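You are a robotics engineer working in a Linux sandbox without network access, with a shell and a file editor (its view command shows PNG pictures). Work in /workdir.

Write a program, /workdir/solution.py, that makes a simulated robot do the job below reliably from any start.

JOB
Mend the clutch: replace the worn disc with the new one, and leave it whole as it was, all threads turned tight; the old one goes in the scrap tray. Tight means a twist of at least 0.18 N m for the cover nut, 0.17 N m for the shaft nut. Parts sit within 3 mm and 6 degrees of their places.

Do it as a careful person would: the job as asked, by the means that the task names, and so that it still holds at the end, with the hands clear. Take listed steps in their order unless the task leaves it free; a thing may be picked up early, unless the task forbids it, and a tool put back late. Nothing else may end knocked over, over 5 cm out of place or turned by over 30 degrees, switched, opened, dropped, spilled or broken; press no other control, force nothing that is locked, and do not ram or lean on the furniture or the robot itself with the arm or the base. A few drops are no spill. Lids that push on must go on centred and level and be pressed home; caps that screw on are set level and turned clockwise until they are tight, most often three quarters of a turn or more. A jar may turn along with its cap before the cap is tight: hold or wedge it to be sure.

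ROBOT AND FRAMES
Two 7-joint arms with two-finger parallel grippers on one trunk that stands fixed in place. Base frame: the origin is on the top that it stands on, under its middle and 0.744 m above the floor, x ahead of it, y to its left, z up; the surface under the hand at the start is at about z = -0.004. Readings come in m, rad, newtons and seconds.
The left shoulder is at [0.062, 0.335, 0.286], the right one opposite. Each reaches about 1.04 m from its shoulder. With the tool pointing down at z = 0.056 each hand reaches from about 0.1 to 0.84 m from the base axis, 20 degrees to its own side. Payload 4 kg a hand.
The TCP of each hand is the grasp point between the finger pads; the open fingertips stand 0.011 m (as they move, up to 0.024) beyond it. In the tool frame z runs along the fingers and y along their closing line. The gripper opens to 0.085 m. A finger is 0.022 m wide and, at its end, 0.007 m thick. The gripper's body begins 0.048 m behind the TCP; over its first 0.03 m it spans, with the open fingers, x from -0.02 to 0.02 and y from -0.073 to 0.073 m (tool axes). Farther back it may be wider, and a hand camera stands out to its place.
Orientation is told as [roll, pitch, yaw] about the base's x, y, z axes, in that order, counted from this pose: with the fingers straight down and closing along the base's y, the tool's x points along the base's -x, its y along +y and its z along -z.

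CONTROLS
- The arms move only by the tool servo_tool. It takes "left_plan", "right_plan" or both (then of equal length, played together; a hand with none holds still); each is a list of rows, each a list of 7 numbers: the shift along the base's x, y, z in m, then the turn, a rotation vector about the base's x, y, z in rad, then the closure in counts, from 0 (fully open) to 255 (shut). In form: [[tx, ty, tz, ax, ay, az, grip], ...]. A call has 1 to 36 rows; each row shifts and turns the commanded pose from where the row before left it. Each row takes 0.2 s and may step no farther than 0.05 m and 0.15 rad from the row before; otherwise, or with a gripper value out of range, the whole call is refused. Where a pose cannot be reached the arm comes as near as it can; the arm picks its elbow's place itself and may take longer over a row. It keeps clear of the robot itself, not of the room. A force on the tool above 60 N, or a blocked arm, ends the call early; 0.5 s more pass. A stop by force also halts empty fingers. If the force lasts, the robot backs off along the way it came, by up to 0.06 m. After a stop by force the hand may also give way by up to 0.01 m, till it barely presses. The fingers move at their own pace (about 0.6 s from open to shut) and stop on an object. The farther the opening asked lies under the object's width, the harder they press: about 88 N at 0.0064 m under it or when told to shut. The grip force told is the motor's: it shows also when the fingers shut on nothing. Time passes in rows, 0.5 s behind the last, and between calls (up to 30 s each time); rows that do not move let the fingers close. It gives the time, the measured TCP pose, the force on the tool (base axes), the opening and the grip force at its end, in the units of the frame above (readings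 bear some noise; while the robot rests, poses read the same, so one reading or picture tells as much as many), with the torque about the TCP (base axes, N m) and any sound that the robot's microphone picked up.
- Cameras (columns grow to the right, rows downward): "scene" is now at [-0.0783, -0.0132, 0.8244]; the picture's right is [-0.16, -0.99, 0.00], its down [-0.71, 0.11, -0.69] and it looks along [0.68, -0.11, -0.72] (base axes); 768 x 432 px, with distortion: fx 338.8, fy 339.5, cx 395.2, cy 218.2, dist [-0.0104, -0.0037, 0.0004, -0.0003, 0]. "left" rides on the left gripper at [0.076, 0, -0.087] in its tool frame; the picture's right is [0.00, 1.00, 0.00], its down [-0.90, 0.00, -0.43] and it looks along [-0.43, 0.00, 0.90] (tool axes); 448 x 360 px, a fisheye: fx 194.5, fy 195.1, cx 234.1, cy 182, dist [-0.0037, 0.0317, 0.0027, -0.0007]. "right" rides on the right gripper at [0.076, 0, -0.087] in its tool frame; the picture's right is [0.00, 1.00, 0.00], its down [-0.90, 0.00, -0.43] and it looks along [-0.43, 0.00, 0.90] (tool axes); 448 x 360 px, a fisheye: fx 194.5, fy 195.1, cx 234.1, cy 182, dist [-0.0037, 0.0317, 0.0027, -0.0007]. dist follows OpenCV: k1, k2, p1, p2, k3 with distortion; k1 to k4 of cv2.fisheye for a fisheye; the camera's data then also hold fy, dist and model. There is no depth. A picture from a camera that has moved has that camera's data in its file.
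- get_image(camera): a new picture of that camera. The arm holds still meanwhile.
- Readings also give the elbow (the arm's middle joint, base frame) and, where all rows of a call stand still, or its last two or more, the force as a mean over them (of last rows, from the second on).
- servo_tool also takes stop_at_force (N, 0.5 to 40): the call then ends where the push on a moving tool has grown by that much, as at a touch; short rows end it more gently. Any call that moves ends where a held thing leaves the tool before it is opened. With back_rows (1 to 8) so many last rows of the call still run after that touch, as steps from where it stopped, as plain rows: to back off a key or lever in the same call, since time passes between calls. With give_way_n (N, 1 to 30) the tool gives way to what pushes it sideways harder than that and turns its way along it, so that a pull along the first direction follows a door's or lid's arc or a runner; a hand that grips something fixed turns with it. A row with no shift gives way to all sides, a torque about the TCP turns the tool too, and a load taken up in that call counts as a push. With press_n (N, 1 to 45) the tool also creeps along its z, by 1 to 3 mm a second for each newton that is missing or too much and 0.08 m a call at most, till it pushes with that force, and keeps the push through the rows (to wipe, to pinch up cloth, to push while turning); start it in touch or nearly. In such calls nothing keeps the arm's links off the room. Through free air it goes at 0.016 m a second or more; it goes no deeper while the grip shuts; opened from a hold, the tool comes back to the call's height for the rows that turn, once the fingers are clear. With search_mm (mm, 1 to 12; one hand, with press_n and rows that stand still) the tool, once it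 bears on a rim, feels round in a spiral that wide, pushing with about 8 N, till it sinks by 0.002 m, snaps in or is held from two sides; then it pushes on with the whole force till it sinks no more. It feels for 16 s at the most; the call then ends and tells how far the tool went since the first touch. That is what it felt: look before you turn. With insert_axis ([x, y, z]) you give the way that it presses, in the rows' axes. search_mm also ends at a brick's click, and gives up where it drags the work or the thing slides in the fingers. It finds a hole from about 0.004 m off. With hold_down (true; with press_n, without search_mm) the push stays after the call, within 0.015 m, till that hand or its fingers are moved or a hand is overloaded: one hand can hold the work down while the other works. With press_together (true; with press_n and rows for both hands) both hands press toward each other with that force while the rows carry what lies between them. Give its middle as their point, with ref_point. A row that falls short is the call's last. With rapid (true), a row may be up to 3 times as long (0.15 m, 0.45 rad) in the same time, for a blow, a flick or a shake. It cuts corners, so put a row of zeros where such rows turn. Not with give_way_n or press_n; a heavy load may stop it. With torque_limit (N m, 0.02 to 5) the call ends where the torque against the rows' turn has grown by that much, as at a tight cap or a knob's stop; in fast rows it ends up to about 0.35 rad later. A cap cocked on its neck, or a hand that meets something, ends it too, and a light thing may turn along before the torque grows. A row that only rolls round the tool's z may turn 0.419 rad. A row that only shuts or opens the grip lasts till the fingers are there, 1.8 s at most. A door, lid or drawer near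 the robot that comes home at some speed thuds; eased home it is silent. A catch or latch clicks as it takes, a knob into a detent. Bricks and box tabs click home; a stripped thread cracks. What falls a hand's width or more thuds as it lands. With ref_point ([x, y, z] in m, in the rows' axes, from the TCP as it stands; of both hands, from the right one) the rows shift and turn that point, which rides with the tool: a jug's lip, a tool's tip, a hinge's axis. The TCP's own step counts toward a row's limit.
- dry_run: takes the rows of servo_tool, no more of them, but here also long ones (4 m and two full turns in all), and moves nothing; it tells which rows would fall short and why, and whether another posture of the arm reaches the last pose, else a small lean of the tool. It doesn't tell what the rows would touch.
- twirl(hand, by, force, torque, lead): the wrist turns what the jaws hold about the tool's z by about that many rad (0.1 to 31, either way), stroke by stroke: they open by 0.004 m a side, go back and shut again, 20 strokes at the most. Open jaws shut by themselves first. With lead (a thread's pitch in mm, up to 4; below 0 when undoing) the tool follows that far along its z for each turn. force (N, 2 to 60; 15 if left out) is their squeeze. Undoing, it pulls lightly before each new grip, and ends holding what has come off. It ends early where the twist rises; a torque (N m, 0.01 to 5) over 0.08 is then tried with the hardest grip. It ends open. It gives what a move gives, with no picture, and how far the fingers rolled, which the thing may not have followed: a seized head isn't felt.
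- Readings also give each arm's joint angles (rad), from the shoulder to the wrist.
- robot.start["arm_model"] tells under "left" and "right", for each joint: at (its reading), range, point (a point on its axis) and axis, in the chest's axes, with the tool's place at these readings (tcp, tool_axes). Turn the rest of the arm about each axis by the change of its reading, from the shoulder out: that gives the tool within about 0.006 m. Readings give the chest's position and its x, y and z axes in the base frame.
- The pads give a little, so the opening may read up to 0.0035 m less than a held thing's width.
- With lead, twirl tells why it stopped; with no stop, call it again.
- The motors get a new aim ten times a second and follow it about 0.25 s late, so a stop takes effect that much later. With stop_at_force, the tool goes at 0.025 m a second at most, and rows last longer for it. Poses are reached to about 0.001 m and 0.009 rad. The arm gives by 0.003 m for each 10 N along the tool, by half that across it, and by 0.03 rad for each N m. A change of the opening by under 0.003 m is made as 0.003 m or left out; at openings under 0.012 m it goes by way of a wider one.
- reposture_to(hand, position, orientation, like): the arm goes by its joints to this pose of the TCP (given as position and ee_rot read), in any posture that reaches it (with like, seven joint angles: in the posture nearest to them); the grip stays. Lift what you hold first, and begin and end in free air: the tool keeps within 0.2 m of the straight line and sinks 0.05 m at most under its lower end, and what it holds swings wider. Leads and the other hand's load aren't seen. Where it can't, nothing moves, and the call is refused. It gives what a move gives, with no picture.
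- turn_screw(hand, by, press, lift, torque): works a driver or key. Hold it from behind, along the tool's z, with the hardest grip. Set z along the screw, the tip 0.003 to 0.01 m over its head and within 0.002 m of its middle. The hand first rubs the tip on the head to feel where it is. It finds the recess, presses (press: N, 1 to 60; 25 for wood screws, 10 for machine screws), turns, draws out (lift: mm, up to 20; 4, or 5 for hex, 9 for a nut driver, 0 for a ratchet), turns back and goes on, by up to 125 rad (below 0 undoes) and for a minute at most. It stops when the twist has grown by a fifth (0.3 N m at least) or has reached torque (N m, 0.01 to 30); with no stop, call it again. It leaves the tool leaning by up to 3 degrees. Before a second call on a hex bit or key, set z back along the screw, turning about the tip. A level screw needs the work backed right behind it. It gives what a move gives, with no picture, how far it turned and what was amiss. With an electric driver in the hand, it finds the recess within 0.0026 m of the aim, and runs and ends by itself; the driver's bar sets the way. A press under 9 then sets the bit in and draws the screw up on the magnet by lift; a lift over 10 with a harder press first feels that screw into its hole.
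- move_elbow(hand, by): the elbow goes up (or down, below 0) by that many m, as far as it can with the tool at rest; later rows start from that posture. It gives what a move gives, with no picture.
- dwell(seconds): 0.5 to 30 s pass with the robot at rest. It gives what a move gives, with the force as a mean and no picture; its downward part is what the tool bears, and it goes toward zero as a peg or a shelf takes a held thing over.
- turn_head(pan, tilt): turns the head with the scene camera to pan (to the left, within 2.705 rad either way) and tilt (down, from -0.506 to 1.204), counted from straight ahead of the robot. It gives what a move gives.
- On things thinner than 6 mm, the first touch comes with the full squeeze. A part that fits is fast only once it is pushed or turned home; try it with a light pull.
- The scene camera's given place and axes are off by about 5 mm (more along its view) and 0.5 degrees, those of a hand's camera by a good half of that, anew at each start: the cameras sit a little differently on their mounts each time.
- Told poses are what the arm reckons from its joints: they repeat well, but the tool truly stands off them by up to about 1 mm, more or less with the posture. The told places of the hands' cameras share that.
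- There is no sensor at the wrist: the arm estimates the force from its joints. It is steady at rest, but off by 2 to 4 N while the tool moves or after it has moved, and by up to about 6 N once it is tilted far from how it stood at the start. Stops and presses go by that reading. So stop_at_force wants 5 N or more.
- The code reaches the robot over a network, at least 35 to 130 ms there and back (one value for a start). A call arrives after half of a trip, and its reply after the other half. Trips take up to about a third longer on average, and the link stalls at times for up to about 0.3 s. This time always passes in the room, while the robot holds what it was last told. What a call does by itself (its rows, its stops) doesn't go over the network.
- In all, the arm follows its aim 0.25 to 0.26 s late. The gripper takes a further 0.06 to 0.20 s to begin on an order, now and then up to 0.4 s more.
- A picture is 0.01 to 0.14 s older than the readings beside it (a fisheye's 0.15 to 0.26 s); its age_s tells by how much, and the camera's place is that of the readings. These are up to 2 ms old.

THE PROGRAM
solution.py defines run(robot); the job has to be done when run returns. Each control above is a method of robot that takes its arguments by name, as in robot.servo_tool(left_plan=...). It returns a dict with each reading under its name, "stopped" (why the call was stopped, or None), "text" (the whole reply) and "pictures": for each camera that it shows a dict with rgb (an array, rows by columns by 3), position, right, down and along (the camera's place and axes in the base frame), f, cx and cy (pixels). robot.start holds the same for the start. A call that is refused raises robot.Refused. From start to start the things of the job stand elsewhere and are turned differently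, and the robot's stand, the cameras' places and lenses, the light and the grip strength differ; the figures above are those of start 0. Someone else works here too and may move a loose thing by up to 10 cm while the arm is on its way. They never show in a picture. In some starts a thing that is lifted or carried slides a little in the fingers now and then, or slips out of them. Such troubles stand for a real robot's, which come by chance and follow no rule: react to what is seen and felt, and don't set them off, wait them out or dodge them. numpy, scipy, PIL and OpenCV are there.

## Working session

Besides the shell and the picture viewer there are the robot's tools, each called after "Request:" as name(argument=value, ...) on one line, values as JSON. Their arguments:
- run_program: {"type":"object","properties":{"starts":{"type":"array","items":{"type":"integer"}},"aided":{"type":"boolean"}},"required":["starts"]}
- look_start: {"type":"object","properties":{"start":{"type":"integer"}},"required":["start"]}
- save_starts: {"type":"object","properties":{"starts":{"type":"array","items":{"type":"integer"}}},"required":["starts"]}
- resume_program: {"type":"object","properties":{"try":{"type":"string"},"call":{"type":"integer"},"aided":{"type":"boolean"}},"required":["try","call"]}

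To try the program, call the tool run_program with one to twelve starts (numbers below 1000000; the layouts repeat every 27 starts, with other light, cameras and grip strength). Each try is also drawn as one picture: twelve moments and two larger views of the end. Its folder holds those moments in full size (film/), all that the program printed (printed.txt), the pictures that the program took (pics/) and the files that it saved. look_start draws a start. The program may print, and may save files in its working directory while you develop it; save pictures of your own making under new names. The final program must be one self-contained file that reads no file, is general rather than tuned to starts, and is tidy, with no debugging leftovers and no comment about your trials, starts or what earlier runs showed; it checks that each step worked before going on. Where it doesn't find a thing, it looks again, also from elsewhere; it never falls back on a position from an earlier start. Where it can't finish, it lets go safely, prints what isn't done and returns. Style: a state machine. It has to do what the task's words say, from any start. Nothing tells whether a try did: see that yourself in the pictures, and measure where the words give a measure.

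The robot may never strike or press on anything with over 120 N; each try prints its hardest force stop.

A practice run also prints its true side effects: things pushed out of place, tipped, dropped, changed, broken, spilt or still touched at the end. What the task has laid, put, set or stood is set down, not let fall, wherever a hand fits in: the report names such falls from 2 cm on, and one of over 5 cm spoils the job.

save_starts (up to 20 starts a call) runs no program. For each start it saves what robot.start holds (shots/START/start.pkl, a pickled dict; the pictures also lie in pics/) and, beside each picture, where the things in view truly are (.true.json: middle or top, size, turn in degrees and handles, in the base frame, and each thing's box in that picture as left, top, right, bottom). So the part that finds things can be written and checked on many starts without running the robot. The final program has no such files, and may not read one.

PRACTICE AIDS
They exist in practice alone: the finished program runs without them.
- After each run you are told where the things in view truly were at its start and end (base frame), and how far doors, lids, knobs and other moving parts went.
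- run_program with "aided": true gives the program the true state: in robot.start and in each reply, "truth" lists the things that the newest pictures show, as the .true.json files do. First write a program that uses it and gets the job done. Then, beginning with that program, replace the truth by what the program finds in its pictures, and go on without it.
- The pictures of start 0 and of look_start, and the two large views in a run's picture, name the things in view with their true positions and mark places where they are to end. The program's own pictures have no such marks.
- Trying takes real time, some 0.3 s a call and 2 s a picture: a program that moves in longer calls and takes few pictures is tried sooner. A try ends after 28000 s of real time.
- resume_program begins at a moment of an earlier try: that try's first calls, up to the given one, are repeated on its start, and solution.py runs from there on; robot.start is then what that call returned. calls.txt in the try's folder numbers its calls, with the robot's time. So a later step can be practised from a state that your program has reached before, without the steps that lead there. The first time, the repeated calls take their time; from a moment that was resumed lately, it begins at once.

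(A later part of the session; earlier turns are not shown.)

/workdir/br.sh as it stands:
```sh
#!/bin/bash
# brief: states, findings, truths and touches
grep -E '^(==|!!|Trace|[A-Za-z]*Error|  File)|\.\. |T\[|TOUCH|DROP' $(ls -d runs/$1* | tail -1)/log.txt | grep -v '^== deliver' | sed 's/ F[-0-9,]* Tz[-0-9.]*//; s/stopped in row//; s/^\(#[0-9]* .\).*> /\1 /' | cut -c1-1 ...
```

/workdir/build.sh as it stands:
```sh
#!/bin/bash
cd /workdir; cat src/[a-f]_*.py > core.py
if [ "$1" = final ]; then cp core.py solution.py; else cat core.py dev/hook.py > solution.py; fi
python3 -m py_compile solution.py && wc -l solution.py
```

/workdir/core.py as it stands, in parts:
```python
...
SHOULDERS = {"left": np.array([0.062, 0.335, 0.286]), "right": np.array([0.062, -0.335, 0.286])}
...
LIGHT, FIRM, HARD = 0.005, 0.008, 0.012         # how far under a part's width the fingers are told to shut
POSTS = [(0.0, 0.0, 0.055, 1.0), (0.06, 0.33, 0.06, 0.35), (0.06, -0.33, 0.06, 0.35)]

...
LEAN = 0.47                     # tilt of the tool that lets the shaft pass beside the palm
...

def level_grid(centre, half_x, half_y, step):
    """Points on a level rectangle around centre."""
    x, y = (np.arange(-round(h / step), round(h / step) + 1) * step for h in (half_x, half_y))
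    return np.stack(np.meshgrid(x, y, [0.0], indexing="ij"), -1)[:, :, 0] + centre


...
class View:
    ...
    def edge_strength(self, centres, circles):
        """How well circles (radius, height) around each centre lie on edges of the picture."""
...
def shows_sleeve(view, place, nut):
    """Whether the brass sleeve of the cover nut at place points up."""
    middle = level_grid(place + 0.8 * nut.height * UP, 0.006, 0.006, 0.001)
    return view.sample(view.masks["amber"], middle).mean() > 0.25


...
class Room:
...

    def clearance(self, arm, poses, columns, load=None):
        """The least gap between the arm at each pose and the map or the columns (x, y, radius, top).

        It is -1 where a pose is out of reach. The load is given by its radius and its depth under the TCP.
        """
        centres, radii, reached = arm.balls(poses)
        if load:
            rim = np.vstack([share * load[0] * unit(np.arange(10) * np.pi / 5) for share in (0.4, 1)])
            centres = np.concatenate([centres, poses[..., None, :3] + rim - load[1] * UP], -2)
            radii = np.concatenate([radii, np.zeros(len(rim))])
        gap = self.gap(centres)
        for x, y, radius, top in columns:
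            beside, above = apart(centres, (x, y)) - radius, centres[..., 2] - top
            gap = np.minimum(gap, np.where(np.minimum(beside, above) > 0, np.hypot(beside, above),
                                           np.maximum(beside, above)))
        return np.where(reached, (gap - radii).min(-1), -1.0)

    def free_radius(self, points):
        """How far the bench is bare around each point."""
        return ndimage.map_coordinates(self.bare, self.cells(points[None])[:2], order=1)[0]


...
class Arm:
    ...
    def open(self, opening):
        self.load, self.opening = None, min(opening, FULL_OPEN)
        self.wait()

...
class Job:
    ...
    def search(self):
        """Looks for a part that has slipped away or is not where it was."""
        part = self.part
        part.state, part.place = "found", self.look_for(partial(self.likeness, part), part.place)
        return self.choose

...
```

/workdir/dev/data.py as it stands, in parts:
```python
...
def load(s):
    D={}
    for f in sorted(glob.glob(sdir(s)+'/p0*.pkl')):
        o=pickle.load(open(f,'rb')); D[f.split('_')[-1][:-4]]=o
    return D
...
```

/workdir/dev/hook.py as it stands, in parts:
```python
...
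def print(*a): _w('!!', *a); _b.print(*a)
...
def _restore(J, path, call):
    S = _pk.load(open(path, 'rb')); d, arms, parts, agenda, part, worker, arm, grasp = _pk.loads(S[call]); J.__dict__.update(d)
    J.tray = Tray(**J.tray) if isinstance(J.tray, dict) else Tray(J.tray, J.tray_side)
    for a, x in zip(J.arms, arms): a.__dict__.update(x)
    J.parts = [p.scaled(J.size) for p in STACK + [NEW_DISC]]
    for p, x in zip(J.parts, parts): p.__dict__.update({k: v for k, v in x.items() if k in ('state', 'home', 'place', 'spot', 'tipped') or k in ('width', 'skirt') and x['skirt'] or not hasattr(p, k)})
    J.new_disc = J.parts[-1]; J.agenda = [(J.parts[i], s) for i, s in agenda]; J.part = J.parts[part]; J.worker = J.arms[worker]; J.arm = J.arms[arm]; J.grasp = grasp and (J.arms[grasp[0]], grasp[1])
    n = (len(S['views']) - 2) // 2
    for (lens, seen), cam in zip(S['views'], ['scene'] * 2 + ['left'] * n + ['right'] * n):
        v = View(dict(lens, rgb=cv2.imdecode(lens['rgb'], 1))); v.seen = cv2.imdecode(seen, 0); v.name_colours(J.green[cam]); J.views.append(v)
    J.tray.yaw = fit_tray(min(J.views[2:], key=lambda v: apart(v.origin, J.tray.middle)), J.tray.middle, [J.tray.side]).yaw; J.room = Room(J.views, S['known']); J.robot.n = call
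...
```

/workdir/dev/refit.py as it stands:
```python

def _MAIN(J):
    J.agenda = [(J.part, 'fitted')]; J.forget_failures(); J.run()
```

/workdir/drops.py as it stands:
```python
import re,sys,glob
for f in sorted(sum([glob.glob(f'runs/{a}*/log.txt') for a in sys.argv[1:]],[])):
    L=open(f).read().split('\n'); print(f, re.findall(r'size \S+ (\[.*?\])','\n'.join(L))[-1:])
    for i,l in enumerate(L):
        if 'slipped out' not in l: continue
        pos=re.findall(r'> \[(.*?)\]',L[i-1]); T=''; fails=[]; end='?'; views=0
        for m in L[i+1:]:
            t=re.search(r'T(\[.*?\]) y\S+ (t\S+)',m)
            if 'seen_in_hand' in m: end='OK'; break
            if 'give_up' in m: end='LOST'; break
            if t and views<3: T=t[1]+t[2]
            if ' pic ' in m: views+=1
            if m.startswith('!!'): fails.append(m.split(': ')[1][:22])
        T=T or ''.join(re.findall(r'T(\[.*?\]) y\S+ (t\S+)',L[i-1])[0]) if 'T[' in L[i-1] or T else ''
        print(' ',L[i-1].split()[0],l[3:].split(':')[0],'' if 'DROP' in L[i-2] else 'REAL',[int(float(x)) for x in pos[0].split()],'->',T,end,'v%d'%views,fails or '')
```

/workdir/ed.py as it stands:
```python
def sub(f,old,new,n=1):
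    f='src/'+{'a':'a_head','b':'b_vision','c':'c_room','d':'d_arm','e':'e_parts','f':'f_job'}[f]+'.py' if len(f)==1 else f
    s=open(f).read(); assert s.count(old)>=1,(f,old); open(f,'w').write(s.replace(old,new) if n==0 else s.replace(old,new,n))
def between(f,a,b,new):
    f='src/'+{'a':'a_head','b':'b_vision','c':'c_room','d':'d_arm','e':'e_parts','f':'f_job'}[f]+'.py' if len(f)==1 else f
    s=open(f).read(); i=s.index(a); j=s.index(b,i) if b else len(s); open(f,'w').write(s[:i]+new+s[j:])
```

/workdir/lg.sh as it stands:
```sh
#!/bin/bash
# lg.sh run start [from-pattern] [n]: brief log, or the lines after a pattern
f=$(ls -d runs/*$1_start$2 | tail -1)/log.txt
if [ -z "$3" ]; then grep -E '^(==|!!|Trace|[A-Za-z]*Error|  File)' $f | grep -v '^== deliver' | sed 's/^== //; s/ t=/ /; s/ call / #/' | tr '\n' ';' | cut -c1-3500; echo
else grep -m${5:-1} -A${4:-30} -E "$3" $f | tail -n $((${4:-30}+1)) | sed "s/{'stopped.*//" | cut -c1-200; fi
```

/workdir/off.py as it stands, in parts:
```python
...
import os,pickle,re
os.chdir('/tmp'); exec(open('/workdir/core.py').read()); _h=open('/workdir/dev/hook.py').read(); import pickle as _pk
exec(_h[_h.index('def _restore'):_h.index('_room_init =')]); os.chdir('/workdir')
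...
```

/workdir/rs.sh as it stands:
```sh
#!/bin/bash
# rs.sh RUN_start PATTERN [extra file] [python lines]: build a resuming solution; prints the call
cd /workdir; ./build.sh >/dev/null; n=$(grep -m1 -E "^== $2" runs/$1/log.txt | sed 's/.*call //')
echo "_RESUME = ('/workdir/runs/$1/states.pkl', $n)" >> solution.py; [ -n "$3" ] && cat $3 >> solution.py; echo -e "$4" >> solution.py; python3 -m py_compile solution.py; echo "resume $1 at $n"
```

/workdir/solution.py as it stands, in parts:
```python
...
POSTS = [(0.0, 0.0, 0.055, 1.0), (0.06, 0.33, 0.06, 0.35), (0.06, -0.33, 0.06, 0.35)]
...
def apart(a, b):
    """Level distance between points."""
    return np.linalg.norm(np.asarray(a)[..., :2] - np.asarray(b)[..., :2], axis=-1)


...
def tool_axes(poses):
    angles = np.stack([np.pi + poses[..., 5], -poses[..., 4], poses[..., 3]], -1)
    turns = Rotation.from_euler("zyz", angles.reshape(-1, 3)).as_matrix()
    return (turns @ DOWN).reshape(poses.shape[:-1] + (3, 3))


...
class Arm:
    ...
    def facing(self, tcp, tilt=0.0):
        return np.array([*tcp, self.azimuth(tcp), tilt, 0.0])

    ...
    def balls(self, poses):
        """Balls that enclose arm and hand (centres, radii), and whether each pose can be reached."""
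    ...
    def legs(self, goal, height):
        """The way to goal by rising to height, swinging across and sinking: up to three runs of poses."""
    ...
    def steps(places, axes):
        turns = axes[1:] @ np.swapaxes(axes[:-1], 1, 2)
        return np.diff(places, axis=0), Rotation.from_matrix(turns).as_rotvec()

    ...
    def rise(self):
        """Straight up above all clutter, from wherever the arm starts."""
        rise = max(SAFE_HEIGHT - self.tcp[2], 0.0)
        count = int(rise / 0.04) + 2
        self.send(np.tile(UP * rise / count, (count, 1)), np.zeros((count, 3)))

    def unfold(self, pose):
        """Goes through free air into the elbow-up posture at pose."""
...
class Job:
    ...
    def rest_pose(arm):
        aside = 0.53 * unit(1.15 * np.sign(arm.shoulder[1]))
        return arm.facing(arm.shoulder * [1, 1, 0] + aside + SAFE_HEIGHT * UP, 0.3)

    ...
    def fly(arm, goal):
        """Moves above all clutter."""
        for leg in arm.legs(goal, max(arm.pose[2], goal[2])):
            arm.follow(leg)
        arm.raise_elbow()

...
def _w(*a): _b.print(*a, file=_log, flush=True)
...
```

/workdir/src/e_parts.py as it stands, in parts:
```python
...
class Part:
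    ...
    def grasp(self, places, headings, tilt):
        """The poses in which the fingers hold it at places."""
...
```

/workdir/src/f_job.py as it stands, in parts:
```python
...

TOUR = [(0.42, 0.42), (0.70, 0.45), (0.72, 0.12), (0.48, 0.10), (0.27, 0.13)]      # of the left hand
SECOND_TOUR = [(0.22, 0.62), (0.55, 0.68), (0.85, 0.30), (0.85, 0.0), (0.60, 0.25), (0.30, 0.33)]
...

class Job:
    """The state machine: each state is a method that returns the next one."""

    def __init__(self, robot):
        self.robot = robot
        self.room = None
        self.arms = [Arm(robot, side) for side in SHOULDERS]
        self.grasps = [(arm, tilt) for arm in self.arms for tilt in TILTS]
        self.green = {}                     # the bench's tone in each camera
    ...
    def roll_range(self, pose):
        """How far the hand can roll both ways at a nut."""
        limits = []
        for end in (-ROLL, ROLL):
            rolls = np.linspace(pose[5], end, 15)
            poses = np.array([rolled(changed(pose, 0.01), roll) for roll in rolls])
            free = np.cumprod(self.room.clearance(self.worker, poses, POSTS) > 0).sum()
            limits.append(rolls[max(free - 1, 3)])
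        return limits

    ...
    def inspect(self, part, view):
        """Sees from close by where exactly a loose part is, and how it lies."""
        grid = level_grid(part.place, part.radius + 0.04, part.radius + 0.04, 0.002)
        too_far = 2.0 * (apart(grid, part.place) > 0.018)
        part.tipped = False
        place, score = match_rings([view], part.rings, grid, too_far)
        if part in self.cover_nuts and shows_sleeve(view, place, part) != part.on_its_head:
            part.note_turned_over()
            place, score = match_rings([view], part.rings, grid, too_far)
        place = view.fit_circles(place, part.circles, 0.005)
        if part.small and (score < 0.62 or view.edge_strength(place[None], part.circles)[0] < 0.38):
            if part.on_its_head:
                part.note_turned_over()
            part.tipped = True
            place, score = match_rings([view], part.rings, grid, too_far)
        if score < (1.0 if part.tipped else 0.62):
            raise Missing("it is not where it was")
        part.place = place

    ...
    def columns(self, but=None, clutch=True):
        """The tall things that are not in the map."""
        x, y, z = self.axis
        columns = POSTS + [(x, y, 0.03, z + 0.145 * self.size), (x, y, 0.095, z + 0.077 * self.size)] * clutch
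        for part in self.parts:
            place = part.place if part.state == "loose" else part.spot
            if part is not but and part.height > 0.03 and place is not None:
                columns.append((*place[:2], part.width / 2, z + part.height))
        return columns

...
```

```bash
cd /workdir && python3 - <<'EOF'
exec(open('ed.py').read())
sub('f', '''        if part in self.cover_nuts and shows_sleeve(view, place, part) != part.on_its_head:''', '''        if part.troubled and part in self.cover_nuts and shows_sleeve(view, place, part) != part.on_its_head:''')
sub('f', '''        if part.small and (score < 0.62 or view.edge_strength(place[None], part.circles)[0] < 0.38):''', '''        roundness = view.edge_strength(place[None], part.circles)[0] + score / 4
        if part.troubled and part.small and min(score, roundness) < 0.62:''')
between('f', 'TOUR = [', 'class Job', '''# Where the left hand stops to survey the bench, and where it stops next if something has not been seen.
TOUR = [(0.42, 0.42), (0.70, 0.45), (0.72, 0.12), (0.48, 0.10), (0.27, 0.13)]
SECOND_TOUR = [(0.22, 0.62), (0.55, 0.68), (0.85, 0.30), (0.85, 0.0), (0.60, 0.25), (0.30, 0.33)]
# Where a lost thing is looked for, counted from where it last was.
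SEARCH = [(0, -0.07), (0, 0.07), (-0.12, 0), (0.12, 0), (0, -0.25), (0, 0.25), (-0.3, 0.15), (-0.3, -0.15)]
# The headings, counted from the line from the shoulder, and the tilts that are tried for a grasp.
SWINGS = np.radians([0, 15, -15, 30, -30, 50, -50, 75, -75, 100, -100, 125, -125])
TILTS = [-0.5, -0.35, 0.0, 0.2, 0.3, 0.38, LEAN, 0.54, 0.61, 0.68, 0.75, 0.85]

MEETING = np.array([0.45, 0.0, 0.46])       # where one hand gives a part to the other
TIPPING = 1.2                               # a part on its side falls on its face when tilted this far
HOVER = 0.055                               # height over a grasp from which the hand takes a last look
RELAY, TOO_COSTLY = 0.012, 0.4              # planning costs; a pose that only just keeps clear costs 0.03
PATIENCE = 8                                # failures with one part that are borne


''')
sub('dev/hook.py', "'spot', 'tipped')", "'spot', 'tipped', 'troubled')")
sub('dev/hook.py', "J.part = J.parts[part];", "J.part = J.parts[part]; J.part.troubled |= 'troubled' not in parts[0];")
EOF
grep -E '^(==|!!|.*DROP)' runs/024_start76/log.txt | grep -v deliver | sed 's/^== //; s/ t=[0-9]*//; s/ call / #/' | tr '\n' ';' | cut -c1-2000; echo; python3 drops.py 024; ./rs.sh 024_start79 'search cover nut' dev/refit.py
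```

```text
survey  #0;measure  #52;take_off shaft nut #78;park shaft nut #134;  DROP shaft nut [672.6 -442.0 220.1];!! park shaft nut: it slipped out of the fingers;recover shaft nut #137;search shaft nut #140;take_off pulley #154;park pulley #163;take_off spacer #171;park spacer #181;take_off cover nut #189;park cover nut #234;take_off cover nut #243;park cover nut #303;  DROP cover nut [687.1 -442.4 180.3];!! park cover nut: it slipped out of the fingers;recover cover nut #306;search cover nut #309;take_off cover #322;park cover #331;!! park cover: it touches down too early;recover cover #337;retake cover #339;park cover #339;take_off spring #346;park spring #356;take_off worn disc #364;scrap worn disc #373;pick_up new disc #387;fit new disc #400;pick_up spring #410;fit spring #422;  DROP spring [657.0 -287.3 201.6];!! fit spring: it slipped out of the fingers;recover spring #424;take_off spring #427;!! take_off spring: the fingers did not find it;recover spring #433;search spring #436;pick_up spring #449;fit spring #461;pick_up cover #471;fit cover #489;  DROP cover [704.1 -521.1 259.5];!! fit cover: it slipped out of the fingers;recover cover #491;search cover #494;pick_up cover #503;fit cover #520;  DROP cover [701.1 -522.4 234.5];!! fit cover: it slipped out of the fingers;recover cover #521;search cover #524;pick_up cover #533;fit cover #550;pick_up cover nut #560;!! pick_up cover nut: the fingers did not find it;recover cover nut #571;search cover nut #574;pick_up cover nut #583;!! pick_up cover nut: the fingers did not find it;recover cover nut #593;search cover nut #596;pick_up cover nut #609;!! pick_up cover nut: the fingers did not find it;recover cover nut #622;search cover nut #625;pick_up cover nut #640;!! pick_up cover nut: the fingers did not find it;recover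 cover nut #651;search cover nut #654;pick_up cover nut #668;!! pick_up cover nut: the fingers did not find it;recover cover nut #680;search cover nut #683;pick_up cover nut #696;!! pick_up cover nut: the f

runs/024_start54/log.txt ['[645.6 -315.9 -4.1]']
  #144 park shaft nut  [641, -419, 211] -> [1289 -7 -744]t151 OK v6 
  #266 park cover nut  [663, -306, 202] -> [643 -390 47]t0 OK v3 
  #342 park cover nut  [642, -389, 176] ->  OK v1 
  #365 park cover nut  [668, -452, 176] -> [646 -316 40]t0 OK v3 
  #423 take_off worn disc  [637, -316, 171] ->  OK v1 
  #433 take_off worn disc  [637, -316, 168] ->  OK v1 
  #443 take_off worn disc REAL [638, -316, 104] ->  OK v1 
  #529 fit spring  [637, -316, 194] ->  LOST v15 ['the fingers did not fi', 'it is nowhere to be se', 'the right arm could no', 'the right arm could no', 'the right arm could no', 'the right arm could no', 'the right arm could no', 'the right arm could no']
runs/024_start61/log.txt ['[303.1 179.0 -2.2]']
  #155 park shaft nut  [309, 135, 350] -> [199 97 0]t176 LOST v0 ['the left arm could not', 'row 1 steps farther th', 'row 1 steps farther th', 'row 1 steps farther th', 'row 1 steps farther th', 'row 1 steps farther th', 'row 1 steps farther th', 'row 1 steps farther th']
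runs/024_start71/log.txt ['[702.9 -289.4 -9.7]']
  #183 take_off spacer  [698, -289, 149] -> [703 -290 81]t0 OK v1 
  #197 park spacer  [813, -558, 208] -> [695 -216 48]t0 OK v3 
  #413 fit new disc  [738, -173, 193] -> [750 -98 -2]t11 OK v5 
  #468 fit spring  [792, -255, 187] -> [882 -172 -14]t90 LOST v9 ['the right arm could no', 'the right arm could no', 'the right arm could no', 'the right arm could no', 'the right arm could no', 'the right arm could no', 'the right arm could no', 'the right arm could no']
runs/024_start75/log.txt ['[312.9 399.1 -1.3]']
  #177 take_off spacer  [310, 403, 167] -> [313 399 90]t0 OK v1 
  #322 park cover nut  [306, 510, 180] -> [307 325 57]t0 OK v3 
  #476 take_off cover  [313, 398, 180] -> [313 399 44]t0 OK v1 
  #488 take_off cover  [313, 399, 142] ->  OK v1 
  #538 scrap worn disc  [308, 405, 314] -> [243 534 -4]t19 OK v8 ['the fingers did not fi', 'the fingers did not fi']
  #660 fit spring  [277, 734, 204] -> [297 745 -3]t90 LOST v64 ['it is nowhere to be se', 'it is nowhere to be se', 'it is nowhere to be se', 'it is nowhere to be se', 'it is nowhere to be se', 'it is nowhere to be se', 'it is nowhere to be se', 'it is nowhere to be se']
runs/024_start76/log.txt ['[664.9 -284.3 -4.3]']
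  #137 park shaft nut  [665, -506, 219] -> [719 -381 -6]t9 OK v4 
  #306 park cover nut  [697, -500, 180] -> [580 -641 -4]t0 OK v4 
  #424 fit spring  [657, -287, 201] -> [901 -480 -4]t180 OK v5 ['the fingers did not fi']
  #491 fit cover  [706, -459, 260] -> [701 -522 -4]t0 OK v4 
  #521 fit cover  [701, -521, 234] -> [689 -510 -4]t0 OK v4 
  #1127 fit pulley  [662, -284, 174] -> [665 -285 104]t0 OK v1 
  #1141 park pulley  [802, -235, 218] -> [1417 2430 -744]t0 LOST v29 ['the fingers did not fi', 'the fingers did not fi', 'the fingers did not fi', 'the fingers did not fi', 'the fingers did not fi', 'the fingers did not fi', 'the right arm could no']
runs/024_start79/log.txt ['[262.8 259.7 -0.3]']
  #201 park spacer  [261, 256, 351] -> [263 259 97]t0 OK v1 
  #213 park spacer  [261, 255, 317] -> [262 260 97]t0 OK v1 
  #325 park cover nut  [229, 190, 210] -> [270 181 54]t0 OK v4 
  #445 park cover nut  [270, 180, 359] -> [270 181 63]t0 OK v1 
  #507 park spring  [232, 392, 227] -> [251 322 47]t0 OK v7 
  #580 fit new disc  [195, -165, 362] -> [181 -175 0]t0 OK v4 
resume 024_start79 at 328
```

Request:
resume_program(try="024_start79", call=328, aided=true)

```text
start 79: the program ran to its end; ended at 821 s after 137 calls; force stops 0; side effects: none; picture: runs/028_start79/film.png
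truly, at the start (base frame, m): new disc middle [0.197, -0.173, 0.011], turned -34.0 degrees; clutch cover middle [0.262, 0.259, 0.072], turned -84.0 degrees; belt pulley middle [0.262, 0.259, 0.117], turned -84.0 degrees; cover nut middle [0.255, 0.338, 0.065], turned -84.0 degrees; cover nut middle [0.27, 0.181, 0.065], turned -84.0 degrees; shaft nut middle [0.262, 0.259, 0.137], turned 83.0 degrees; scrap tray top [0.175, 0.076, 0.004], turned -161.0 degrees; leaflet middle [0.44, -0.095, 0.136], turned 96.0 degrees; leaflet middle [0.472, 0.793, 0.136], turned 96.0 degrees; square mast middle [0.215, 0.737, 0.115], turned -84.0 degrees; scrap tray middle [0.175, 0.076, 0.011], turned -161.0 degrees; leaflet middle [0.468, 0.35, 0.136], turned -84.0 degrees; waistband patch middle [0.652, 0.666, 0.019], turned 96.0 degrees; mast block middle [0.215, 0.737, 0.014], turned -84.0 degrees; eyelet bar middle [0.645, 0.056, 0.01], turned 96.0 degrees; zip sample middle [0.712, 0.592, 0.021], turned 96.0 degrees
truly, at the end (base frame, m): new disc middle [0.197, -0.173, 0.011], turned -34.0 degrees; clutch cover middle [0.262, 0.259, 0.072], turned -84.0 degrees; spacer collar middle [0.24, -0.081, 0.006], turned 139.0 degrees; belt pulley middle [0.24, 0.44, 0.009], turned -78.0 degrees; cover nut middle [0.124, 0.198, 0.01], turned 91.0 degrees; cover nut middle [0.27, 0.181, 0.065], turned -84.0 degrees; shaft nut middle [0.2, -0.04, 0.008], turned -62.0 degrees; scrap tray top [0.175, 0.075, 0.004], turned -161.0 degrees; scrap tray middle [0.175, 0.075, 0.011], turned -161.0 degrees; leaflet middle [0.468, 0.35, 0.136], turned -84.0 degrees; leaflet middle [0.472, 0.793, 0.136], turned 96.0 degrees; mast block middle [0.215, 0.737, 0.014], turned -84.0 degrees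; overlock cone middle [0.101, 0.766, 0.046], turned -84.0 degrees; overlock cone middle [0.11, 0.676, 0.046], turned -84.0 degrees; leaflet middle [0.44, -0.095, 0.136], turned 96.0 degrees
turn_over cover nut: the right arm could not go on
recover cover nut: the right arm could not go on
recover cover nut: the right arm could not go on
recover cover nut: the right arm could not go on
recover cover nut: the right arm could not go on
recover cover nut: the right arm could not go on
recover cover nut: the right arm could not go on
recover cover nut: the right arm could not go on
recover cover nut: the right arm could not go on
Not done: the cover nut is not fitted
give_up cover nut: the right arm could not go on
```

```bash
cd /workdir && ./br.sh 028 1 300 | grep -vE 'stroke|^#.* t0 *$' | head -70
```

```text
  .. fit_tray Tray(middle=array([ 0.1781665 ,  0.07538445, -0.00031525]), side=np.float64(0.14800000000000002), yaw=np.float64(0.3
== search cover nut t=0 call 328
#332 l [279.4 818.7 419.7] w85.2 g0 T[44 228 -5] y-91 t90
== pick_up cover nut t=643 call 357
  .. route (0.059, 'left', -0.5, '[160.0 -80.0 -0.3]')
#359 l [52.5 219.4 359.8] w85.2 g0 T[44 228 -5] y-91 t90
  .. match_rings [41.8 226.8 -0.3] 0.95
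  .. match_rings [37.8 234.8 -0.3] 0.97
  .. match_rings [35.8 228.8 -0.3] 1.15
  .. inspect [35.8 228.8 -0.3] edge 0.28 TIPPED
== stand_up cover nut t=662 call 367
#368 l [37.8 220.5 29.0] w20.7 g32 T[36 226 -5] y-74 t90
#369 l [38.0 221.2 49.0] w20.7 g32 T[36 227 15] y-74 t90
== retake cover nut t=665 call 369
  .. parking_spot ('cover nut', '[160.0 -80.0]')
== park cover nut t=665 call 369
#370 l [38.1 220.9 49.2] w20.7 g32 T[37 227 15] y-74 t90
#371 l [37.7 220.9 256.9] w20.7 g32 T[36 227 222] y-74 t90
#372 l [161.1 -80.4 256.5] w20.7 g32 T[162 -83 224] y-77 t90
#373 l [159.7 -79.8 81.1] w20.7 g32 T[161 -82 49] y-77 t90
#374 l [159.8 -79.9 81.4] w20.7 g31 T[161 -82 50] y-77 t90
#375 l [159.6 -80.4 54.8] w20.7 g32 T[161 -83 23] y-77 t90
#376 l [159.7 -79.8 29.3] w20.7 g32 T[161 -83 -3] y-77 t90  8: TOUCH
== pick_up cover nut t=680 call 379
#384 r [278.6 -818.5 420.3] w84.8 g0 T[161 -83 -3] y-77 t90
  .. match_rings [158.3 -82.3 -0.3] 0.93
  .. match_rings [158.3 -84.3 -0.3] 0.97
  .. match_rings [154.3 -86.3 -0.3] 1.18
  .. inspect [154.3 -86.3 -0.3] edge 0.35 TIPPED
== stand_up cover nut t=714 call 393
#394 r [154.4 -86.3 26.9] w28.1 g64 T[158 -82 -3] y-76 t90
#395 r [154.1 -85.8 46.8] w28.1 g64 T[158 -81 17] y-76 t90
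== retake cover nut t=717 call 395
  .. parking_spot ('cover nut', '[120.0 200.0]')
== park cover nut t=717 call 395
#396 r [154.1 -86.4 126.1] w28.1 g64 T[157 -82 97] y-76 t90
#397 r [122.1 185.6 126.3] w28.1 g64 T[121 201 108] y-4 t122
#398 r [122.6 185.3 126.0] w28.1 g64 T[122 201 108] y-4 t122
#399 r [122.4 185.8 76.7] w28.1 g64 T[121 201 58] y-3 t122
#400 r [122.3 184.8 48.9] w28.1 g64 T[121 200 31] y-4 t122
#401 r [122.3 185.7 22.1] w28.1 g64 T[121 201 4] y-4 t122  9: TOUCH
#402 r [122.3 185.6 22.3] w39.9 g0 T[125 204 -3] y-71 t90
== pick_up cover nut t=730 call 404
  .. route (0.039, 'right', 0.0, None)
  .. match_rings [124.2 202.9 -0.3] 0.91
  .. match_rings [124.2 198.9 -0.3] 0.90
  .. match_rings [120.2 198.9 -0.3] 1.17
  .. inspect [120.2 198.9 -0.3] edge 0.30 TIPPED
== stand_up cover nut t=748 call 415
#416 r [121.7 199.7 27.0] w20.7 g32 T[122 208 -3] y-93 t90
#417 r [121.7 199.7 26.9] w42.0 g0 T[122 208 -3] y-94 t90
#418 r [121.2 199.8 27.3] w42.0 g0 T[124 205 -3] y-108 t90
#419 r [121.0 199.4 27.2] w25.7 g63 T[125 198 -2] y-100 t90
#420 r [121.3 199.1 46.6] w25.7 g63 T[125 198 17] y-100 t90
== retake cover nut t=756 call 420
  .. parking_spot ('cover nut', '[120.0 200.0]')
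== park cover nut t=756 call 420
#422 r [120.3 198.6 126.6] w25.7 g63 T[124 197 97] y-100 t90
#423 r [122.3 185.8 126.3] w25.7 g63 T[120 200 110] y89 t158
#424 r [123.3 185.7 126.4] w25.7 g63 T[121 200 110] y89 t159
#425 r [122.6 186.0 76.1] w25.7 g63 T[121 201 60] y89 t159
#426 r [122.2 185.7 76.8] w25.7 g63 T[120 201 61] y89 t159
#427 r [122.9 186.0 49.3] w25.7 g63 T[121 201 33] y89 t159
#428 r [122.7 186.5 23.4] w25.7 g63 T[121 201 7] y89 t159  8: TOUCH
#429 r [122.7 186.5 23.3] w39.9 g0 T[123 198 0] y90 t180
== pick_up cover nut t=772 call 431
  .. route (0.038, 'right', 0.0, None)
  .. match_rings [123.2 201.9 -0.3] 0.95
  .. match_rings [123.2 195.9 -0.3] 1.03
  .. inspect [123.2 198.9 -0.3] edge 0.59 HEAD
```

```bash
cd /workdir && ./lg.sh 028 79 '== turn_over' 22 | cut -c1-260
```

```text
== turn_over cover nut t=803 call 451
#452 r [-4.3 -36.0 404.2] > [124.1 199.5 135.6] F-3,-0,-0 Tz-0.17 w13.6 g38 T[124 199 100] y91 t180
!! turn_over cover nut: the right arm could not go on
== recover cover nut t=805 call 452
#453 r z30.0 > [124.1 199.6 135.1] F-3,-0,-0 Tz-0.18 w13.6 g38
!! recover cover nut: the right arm could not go on
== recover cover nut t=806 call 453
#454 r z30.0 > [124.1 199.7 135.2] F-3,-1,-0 Tz-0.17 w13.6 g38
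!! recover cover nut: the right arm could not go on
== recover cover nut t=806 call 454
#455 r z30.0 > [124.1 199.7 135.2] F-3,-1,-0 Tz-0.18 w13.6 g37
!! recover cover nut: the right arm could not go on
== recover cover nut t=807 call 455
#456 r z30.0 > [124.1 199.7 135.2] F-3,-1,-0 Tz-0.18 w13.6 g38
!! recover cover nut: the right arm could not go on
== recover cover nut t=808 call 456
#457 r z30.0 > [124.1 199.7 135.2] F-3,-1,-0 Tz-0.17 w13.6 g38
!! recover cover nut: the right arm could not go on
== recover cover nut t=809 call 457
#458 r z30.0 > [124.1 199.7 135.2] F-3,-1,-0 Tz-0.18 w13.6 g38
!! recover cover nut: the right arm could not go on
== recover cover nut t=810 call 458
#459 r z30.0 > [124.1 199.7 135.2] F-3,-1,-0 Tz-0.18 w13.6 g38
```

View /workdir/runs/028_start79/film.png

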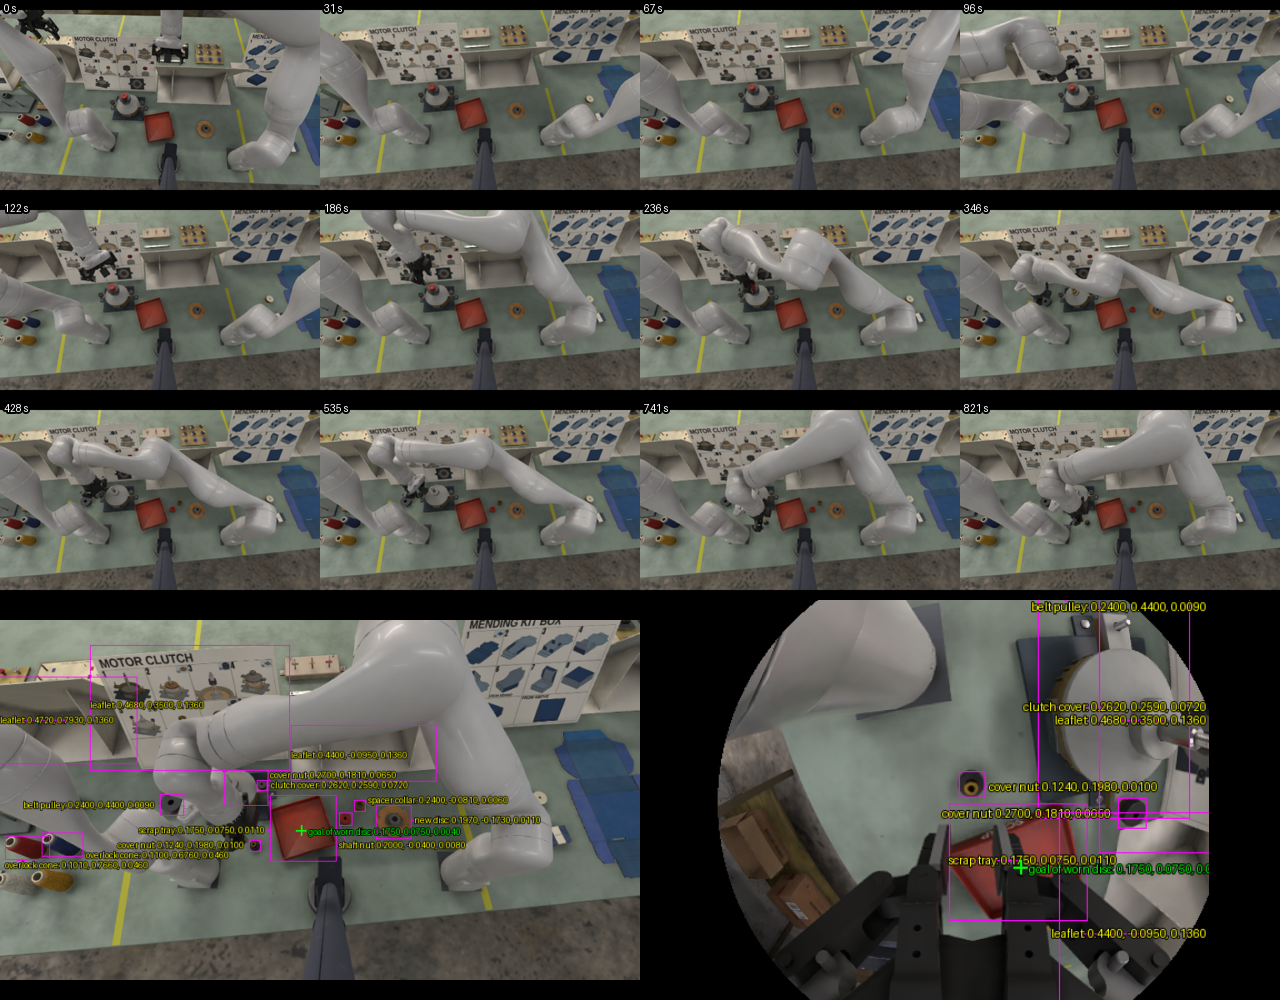

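```bash
cd /workdir && python3 - <<'EOF'
import pickle,numpy as np
np.set_printoptions(precision=3,suppress=True)
s,rec=pickle.load(open('runs/028_start79/rec.pkl','rb'))
for i in (452,453):
    o=rec[i-329][2]
    print([l for l in o['text'].split('\n') if not l.startswith(('left_','right_','chest','head','time'))][:3], o['right_joint angles'], o['right_elbow'], o['left_elbow'], o['left_position'])
EOF
grep -n "near the\|keeps clear\|itself" -r runs/0{17,18,19,20,23,24}*/calls.txt | head -3
```

```text
['right hand out of reach, approached as far as the arm can: row 4 (row 4: the arm would meet the other arm; short by 0.005 m and 0.0 rad)', "right joints allow a turn about the tool's z of: [3.491, 0.0]"] [1.342, 0.695, -0.182, 1.442, 0.138, 1.012, -0.101] [0.1261, -0.0699, 0.6101] [0.1229, 0.4459, 0.685] [0.2799, 0.8184, 0.42]
['right hand out of reach, approached as far as the arm can: row 1 (row 1: the arm would meet the other arm; short by 0.015 m and 0.0 rad)', "right joints allow a turn about the tool's z of: [3.491, 0.0]"] [1.344, 0.696, -0.182, 1.442, 0.138, 1.011, -0.101] [0.1259, -0.0691, 0.6091] [0.123, 0.4461, 0.686] [0.2799, 0.8184, 0.42]
```

```bash
cd /workdir && cat > dev/exp5.py <<'EOF'

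def _MAIN(J):
    for arm in J.arms:
        arm.rise(); arm.unfold(J.rest_pose(arm))
    rng = np.random.default_rng(0); out = []
    def gaps(arm, poses):
        c, r, ok = arm.balls(poses); g = []
        for x, y, radius, top in POSTS:
            b, a = apart(c, (x, y)) - radius, c[..., 2] - top
            g.append((np.where(np.minimum(a, b) > 0, np.hypot(a, b), np.maximum(a, b)) - r).min(-1))
        return np.array(g).T, ok
    for arm in J.arms[::-1]:
        J.fly(arm, arm.facing([0.4, arm.shoulder[1] * .5, 0.42]))
        n = 0
        while n < (260 if arm.side == 'right' else 120):
            p = arm.facing([rng.uniform(0, .3), rng.uniform(-.6, .6), 0.03], rng.choice([0, 0, .3, .47, -.35]))
            if p[4] == 0: p[5] = rng.uniform(-2.9, 2.9)
            else: p[3] += rng.uniform(-1.5, 1.5)
            way = np.vstack([arm.pose[None]] + arm.legs(p, .42))
            g, ok = gaps(arm, way)
            if not ok.all() or apart(way[-1], p) > .001 or not -0.02 < g.min() < 0.06: continue
            way = way[np.unique(np.linspace(0, len(way) - 1, 36).round().astype(int))]
            sh, tu = arm.steps(way[:, :3], tool_axes(way))
            try: o = J.robot.r.dry_run(**{arm.side + '_plan': [[*map(float, r), 60.] for r in np.hstack([sh, tu])]})
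            except J.robot.Refused as e: _w('refused', e); n += 1; continue
            out.append((arm.side, way, o['text'])); n += 1
        J.fly(arm, J.rest_pose(arm))
    _pk.dump(out, open('dry.pkl', 'wb'))
EOF
./build.sh >/dev/null; cat dev/exp5.py >> solution.py; python3 -m py_compile solution.py
```

```text
(no output)
```

Request:
resume_program(try="024_start79", call=1)

```text
start 79: the program ran to its end; ended at 100 s after 389 calls; force stops 0; side effects: none; picture: runs/029_start79/film.png
truly, at the start (base frame, m): new disc middle [0.197, -0.173, 0.011], turned -34.0 degrees; clutch cover middle [0.262, 0.259, 0.072], turned -84.0 degrees; belt pulley middle [0.262, 0.259, 0.117], turned -84.0 degrees; cover nut middle [0.255, 0.338, 0.065], turned -84.0 degrees; cover nut middle [0.27, 0.181, 0.065], turned -84.0 degrees; shaft nut middle [0.262, 0.259, 0.137], turned 83.0 degrees; scrap tray top [0.175, 0.076, 0.004], turned -161.0 degrees; leaflet middle [0.44, -0.095, 0.136], turned 96.0 degrees; leaflet middle [0.472, 0.793, 0.136], turned 96.0 degrees; square mast middle [0.215, 0.737, 0.115], turned -84.0 degrees; scrap tray middle [0.175, 0.076, 0.011], turned -161.0 degrees; leaflet middle [0.468, 0.35, 0.136], turned -84.0 degrees; waistband patch middle [0.652, 0.666, 0.019], turned 96.0 degrees; mast block middle [0.215, 0.737, 0.014], turned -84.0 degrees; eyelet bar middle [0.645, 0.056, 0.01], turned 96.0 degrees; zip sample middle [0.712, 0.592, 0.021], turned 96.0 degrees
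truly, at the end (base frame, m): new disc middle [0.197, -0.173, 0.011], turned -34.0 degrees; clutch cover middle [0.262, 0.259, 0.072], turned -84.0 degrees; belt pulley middle [0.262, 0.259, 0.117], turned -84.0 degrees; cover nut middle [0.255, 0.338, 0.065], turned -84.0 degrees; cover nut middle [0.27, 0.181, 0.065], turned -84.0 degrees; shaft nut middle [0.262, 0.259, 0.137], turned 83.0 degrees; scrap tray top [0.175, 0.076, 0.004], turned -161.0 degrees; square mast middle [0.215, 0.737, 0.115], turned -84.0 degrees; leaflet middle [0.472, 0.793, 0.136], turned 96.0 degrees; overlock cone middle [0.101, 0.766, 0.046], turned -84.0 degrees; mast block middle [0.215, 0.737, 0.014], turned -84.0 degrees; overlock cone middle [0.11, 0.676, 0.046], turned -84.0 degrees
```

```bash
cd /workdir && cat > t30.py <<'EOF'
import pickle,re,collections
from core import *
out=pickle.load(open('runs/029_start79/dry.pkl','rb'))
print(len(out))
c=collections.Counter(re.sub(r'[-0-9.]+','N',re.sub(r'rows? [0-9, to]*','row',t))[:150] for _,_,t in out)
for k,v in c.most_common(8): print(v,k)
for _,_,t in out[:40]:
    if 'meet' in t: print(t[:500]); break
EOF
cat build.sh; python3 t30.py
```

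```text
#!/bin/bash
cd /workdir; cat src/[a-f]_*.py > core.py
if [ "$1" = final ]; then cp core.py solution.py; else cat core.py dev/hook.py > solution.py; fi
python3 -m py_compile solution.py && wc -l solution.py
380
326 every rowis in reach
20 right hand would fall short: row(row: the arm would meet the other arm; short by N m and N rad; no clear posture reaches the last pose from here; it d
13 left hand would fall short: row(row: the arm would meet the other arm; short by N m and N rad; no clear posture reaches the last pose from here; it do
10 right hand would fall short: row(row: the arm would meet the other arm; short by N m and N rad; another posture of the arm reaches the last pose)
6 left hand would fall short: row(row: the arm would meet the other arm; short by N m and N rad; another posture of the arm reaches the last pose)
1 right hand would fall short: row(row: the arm would meet the robot's body; short by N m and N rad; no clear posture reaches the last pose from here)
1 right hand would fall short: row(row: the arm would meet the other arm; short by N m and N rad; no clear posture reaches the last pose from here)
1 left hand would fall short: row(row: the arm would meet the other arm; short by N m and N rad; no clear posture reaches the last pose from here)
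right hand would fall short: row 25, 26, 27, 28, 29, 30, 31, 32, 33, 34, 35 (row 25: the arm would meet the other arm; short by 0.006 m and 0.0 rad; no clear posture reaches the last pose from here; it does with the tool turned by [0.122, 0.506, 0.0] rad about the base axes)
```

```bash
cd /workdir && cat > t30.py <<'EOF'
import pickle,re,collections
from core import *
out=pickle.load(open('runs/029_start79/dry.pkl','rb'))
class A(Arm):
    def __init__(s,side): s.side=side; s.shoulder=SHOULDERS[side]
def gaps(arm, poses):
    c, r, ok = arm.balls(poses); g = []; w=[]
    for x, y, radius, top in POSTS:
        b, a = apart(c, (x, y)) - radius, c[..., 2] - top
        d=(np.where(np.minimum(a, b) > 0, np.hypot(a, b), np.maximum(a, b)) - r); g.append(d.min(-1)); w.append(d.argmin(-1))
    return np.array(g).T, np.array(w).T
rows=collections.defaultdict(list)
for side,way,t in out:
    g,w=gaps(A(side),way); k=g.min(0).argmin(); name=['trunk','own' if side=='left' else 'other','other' if side=='left' else 'own'][k]
    bad='short' in t
    m=re.search(r'\(row (\d+): ([^;]*)',t)
    rows[name].append((round(1000*g.min()),bad))
    if bad and (name!='other' or g.min()>.02):
        i=int(m.group(1)); print(side,name,round(1000*g.min()),m.group(2),'at',np.round(way[i],2),'gap there',np.round(1000*g[i]),w[i])
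for k,v in rows.items():
    print(k,len(v),'bad',sorted(a for a,b in v if b),'\n   ok',sorted(a for a,b in v if not b)[:50])
EOF
python3 t30.py
```

```text
right trunk -17 the arm would meet the robot's body at [0.06 0.07 0.03 2.65 0.47 0.  ] gap there [-17. 146.  93.] [18 17  0]
right trunk -11 the arm would meet the other arm at [0.02 0.21 0.26 2.66 0.3  0.  ] gap there [-9. -3. 98.] [ 6 17  0]
right trunk -15 the arm would meet the other arm at [ 0.11  0.23  0.19  1.49  0.   -0.45] gap there [-12.  -6.  93.] [ 5 18  0]
left trunk -13 the arm would meet the robot's body at [ 0.04 -0.07  0.03 -0.26 -0.35  0.  ] gap there [-13.  93. 122.] [20  0 17]
left trunk -9 the arm would meet the robot's body at [ 0.07 -0.01  0.03 -0.7  -0.35  0.  ] gap there [ -9.  93. 157.] [19  0 11]
trunk 274 bad [-17, -15, -13, -11, -9] 
   ok [-20, -20, -20, -20, -19, -19, -19, -18, -18, -18, -18, -17, -17, -17, -17, -17, -16, -16, -15, -14, -13, -13, -12, -12, -9, -9, -9, -8, -8, -8, -7, -7, -7, -6, -5, -4, -3, -3, -3, -3, -3, -3, -3, -2, -2, -2, -2, -2, -1, -1]
other 106 bad [-19, -19, -19, -18, -17, -15, -15, -15, -14, -14, -14, -14, -14, -13, -13, -11, -10, -9, -9, -8, -7, -7, -6, -6, -5, -5, -5, -5, -4, -4, -4, -4, -4, -3, -3, -3, -2, 0, 1, 1, 1, 1, 2, 3, 5, 6, 6, 6, 12] 
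   ok [-1, 0, 2, 5, 7, 8, 8, 8, 9, 10, 12, 14, 15, 16, 17, 17, 18, 18, 19, 19, 20, 20, 21, 22, 22, 23, 23, 24, 25, 25, 26, 27, 28, 28, 29, 31, 33, 33, 34, 34, 34, 35, 37, 37, 41, 41, 42, 43, 44, 45]
```

```bash
cd /workdir && python3 - <<'EOF'
exec(open('ed.py').read())
sub('a', '''POSTS = [(0.0, 0.0, 0.055, 1.0), (0.06, 0.33, 0.06, 0.35), (0.06, -0.33, 0.06, 0.35)]''',
 '''BODY = [(0.0, 0.0, 0.05, 1.0), (0.06, 0.33, 0.073, 0.35), (0.06, -0.33, 0.073, 0.35)]      # trunk and shoulders''')
sub('a', '''def level_grid(''', '''def column_gap(points, columns):
    """Distance from the nearest of some upright cylinders (x, y, radius, top), negative inside."""
    gap = np.inf
    for x, y, radius, top in columns:
        beside, above = apart(points, (x, y)) - radius, points[..., 2] - top
        outside = np.hypot(np.maximum(beside, 0), np.maximum(above, 0))
        gap = np.minimum(gap, outside + np.minimum(np.maximum(beside, above), 0))
    return gap


def level_grid(''')
between('c', '        gap = self.gap(centres)\n', '    def free_radius', '''        body = (column_gap(centres, BODY) - radii).min(-1)
        things = (np.minimum(self.gap(centres), column_gap(centres, columns)) - radii).min(-1)
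        return np.where(reached & (body > 0), np.minimum(body, things), -1.0)

''')
sub('c', '''    def clearance(self, arm, poses, columns, load=None):
        """The least gap between the arm at each pose and the map or the columns (x, y, radius, top).
''', '''    def clearance(self, arm, poses, columns=(), load=None):
        """The least gap between the arm at each pose and the map, the robot's body or the columns.
''')
sub('f', 'self.room.clearance(self.worker, poses, POSTS)', 'self.room.clearance(self.worker, poses)')
sub('f', 'columns = POSTS + [(x, y, 0.03', 'columns = [(x, y, 0.03')
EOF
grep -n POSTS *.py dev/hook.py | grep -v -E '^(solution|core|t[0-9])' | head; ./build.sh; cat all.sh; (time bash all.sh) 2>&1 | cut -c1-200 | tail -40
```

```text
1688 solution.py
./build.sh >/dev/null; (python3 mock.py $(seq 0 13) > /tmp/a.txt 2>&1 & python3 mock.py $(seq 14 26) > /tmp/b.txt 2>&1; wait) ; cat /tmp/a.txt /tmp/b.txt | uniq -c | cut -c6-260
 1 0 right cpu 6 min 28 {} ['worn disR0.5@0.72,-0.15', 'worn disL0.4@0.77,0.14']
 1 1 right cpu 8 min 15 {'pick_up new disc': 14} ['worn disR0.5@0.82,-0.07']
 1 2 right cpu 14 min 10 {'pick_up new disc': 10} ['worn disR0.5@0.78,0.06', 'new discL0.8@0.85,0.21', 'new discL0.4@0.76,-0.10']
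 1 3 right cpu 7 min 21 {} ['worn disR0.5@0.78,-0.08', 'new discL0.4@0.78,0.09']
 1 4 right cpu 5 min 20 {} ['worn disR0.5@0.85,-0.05']
 1 5 right cpu 13 min 32 {} ['worn disR0.5@0.85,-0.46', 'worn disR0.7@0.89,-0.09', 'new discL0.6@0.76,0.01']
 1 6 right cpu 8 min 31 {} ['worn disR0.5@0.77,-0.00', 'worn disL0.5@0.84,0.28']
 1 7 left cpu 2 min 6 {'park cover nut': 5} ['worn disL0.5@0.20,-0.01']
 1 8 right cpu 8 min 32 {} ['worn disR0.5@0.79,-0.02', 'worn disL0.4@0.85,0.15']
 1 10 right cpu 9 min 28 {} ['worn disR0.5@0.79,-0.04', 'worn disL0.5@0.77,0.23', 'new discR0.7@0.87,-0.18']
 1 11 right cpu 8 min 26 {} ['worn disR0.5@0.80,0.01', 'new discL0.5@0.79,-0.12']
 1 12 right cpu 10 min 25 {} ['worn disR0.5@0.80,-0.02', 'new discL0.2@0.76,0.14']
 1 13 right cpu 8 min 28 {} ['worn disR0.5@0.78,-0.10', 'new discL0.5@0.79,0.04']
 1 14 right cpu 7 min 28 {} ['worn disR0.5@0.79,-0.04', 'worn disL0.5@0.86,0.23']
 1 15 right cpu 7 min 11 {'pick_up new disc': 10} ['worn disR0.5@0.87,-0.06', 'new discL0.6@0.78,0.07']
 1 16 right cpu 12 min 34 {} ['worn disR0.5@0.87,-0.42', 'worn disR0.5@0.77,-0.06', 'worn disL0.4@0.85,0.13']
 1 17 right cpu 9 min 34 {} ['worn disR0.5@0.74,-0.06']
 1 18 right cpu 8 min 13 {'pick_up cover nut': 12} ['worn disR0.5@0.75,-0.12', 'new discL0.5@0.83,0.00']
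 1 19 right cpu 9 min 22 {} ['worn disR0.5@0.82,-0.05', 'new discL0.4@0.75,0.12']
 1 20 right cpu 2 min 15 {'park cover nut': 14} ['worn disR0.5@0.82,0.02']
 1 21 left cpu 6 min 38 {} ['worn disL0.5@0.16,-0.07']
 1 22 right cpu 2 min 42 {} ['worn disR0.5@0.78,0.08']
 1 23 right cpu 8 min 18 {} ['worn disR0.5@0.80,0.00', 'new discL0.3@0.76,0.14']
 1 24 right cpu 2 min 36 {} ['worn disR0.5@0.74,0.16']
 9 measure: there is no way for the arm
 1 Not done: nothing was changed
 1 25 right cpu 0 min 50 {} []
 1 26 right cpu 6 min 23 {} ['worn disR0.5@0.81,-0.00', 'worn disL0.5@0.83,0.15']

real	1m48.428s
user	2m59.761s
sys	0m6.840s
```

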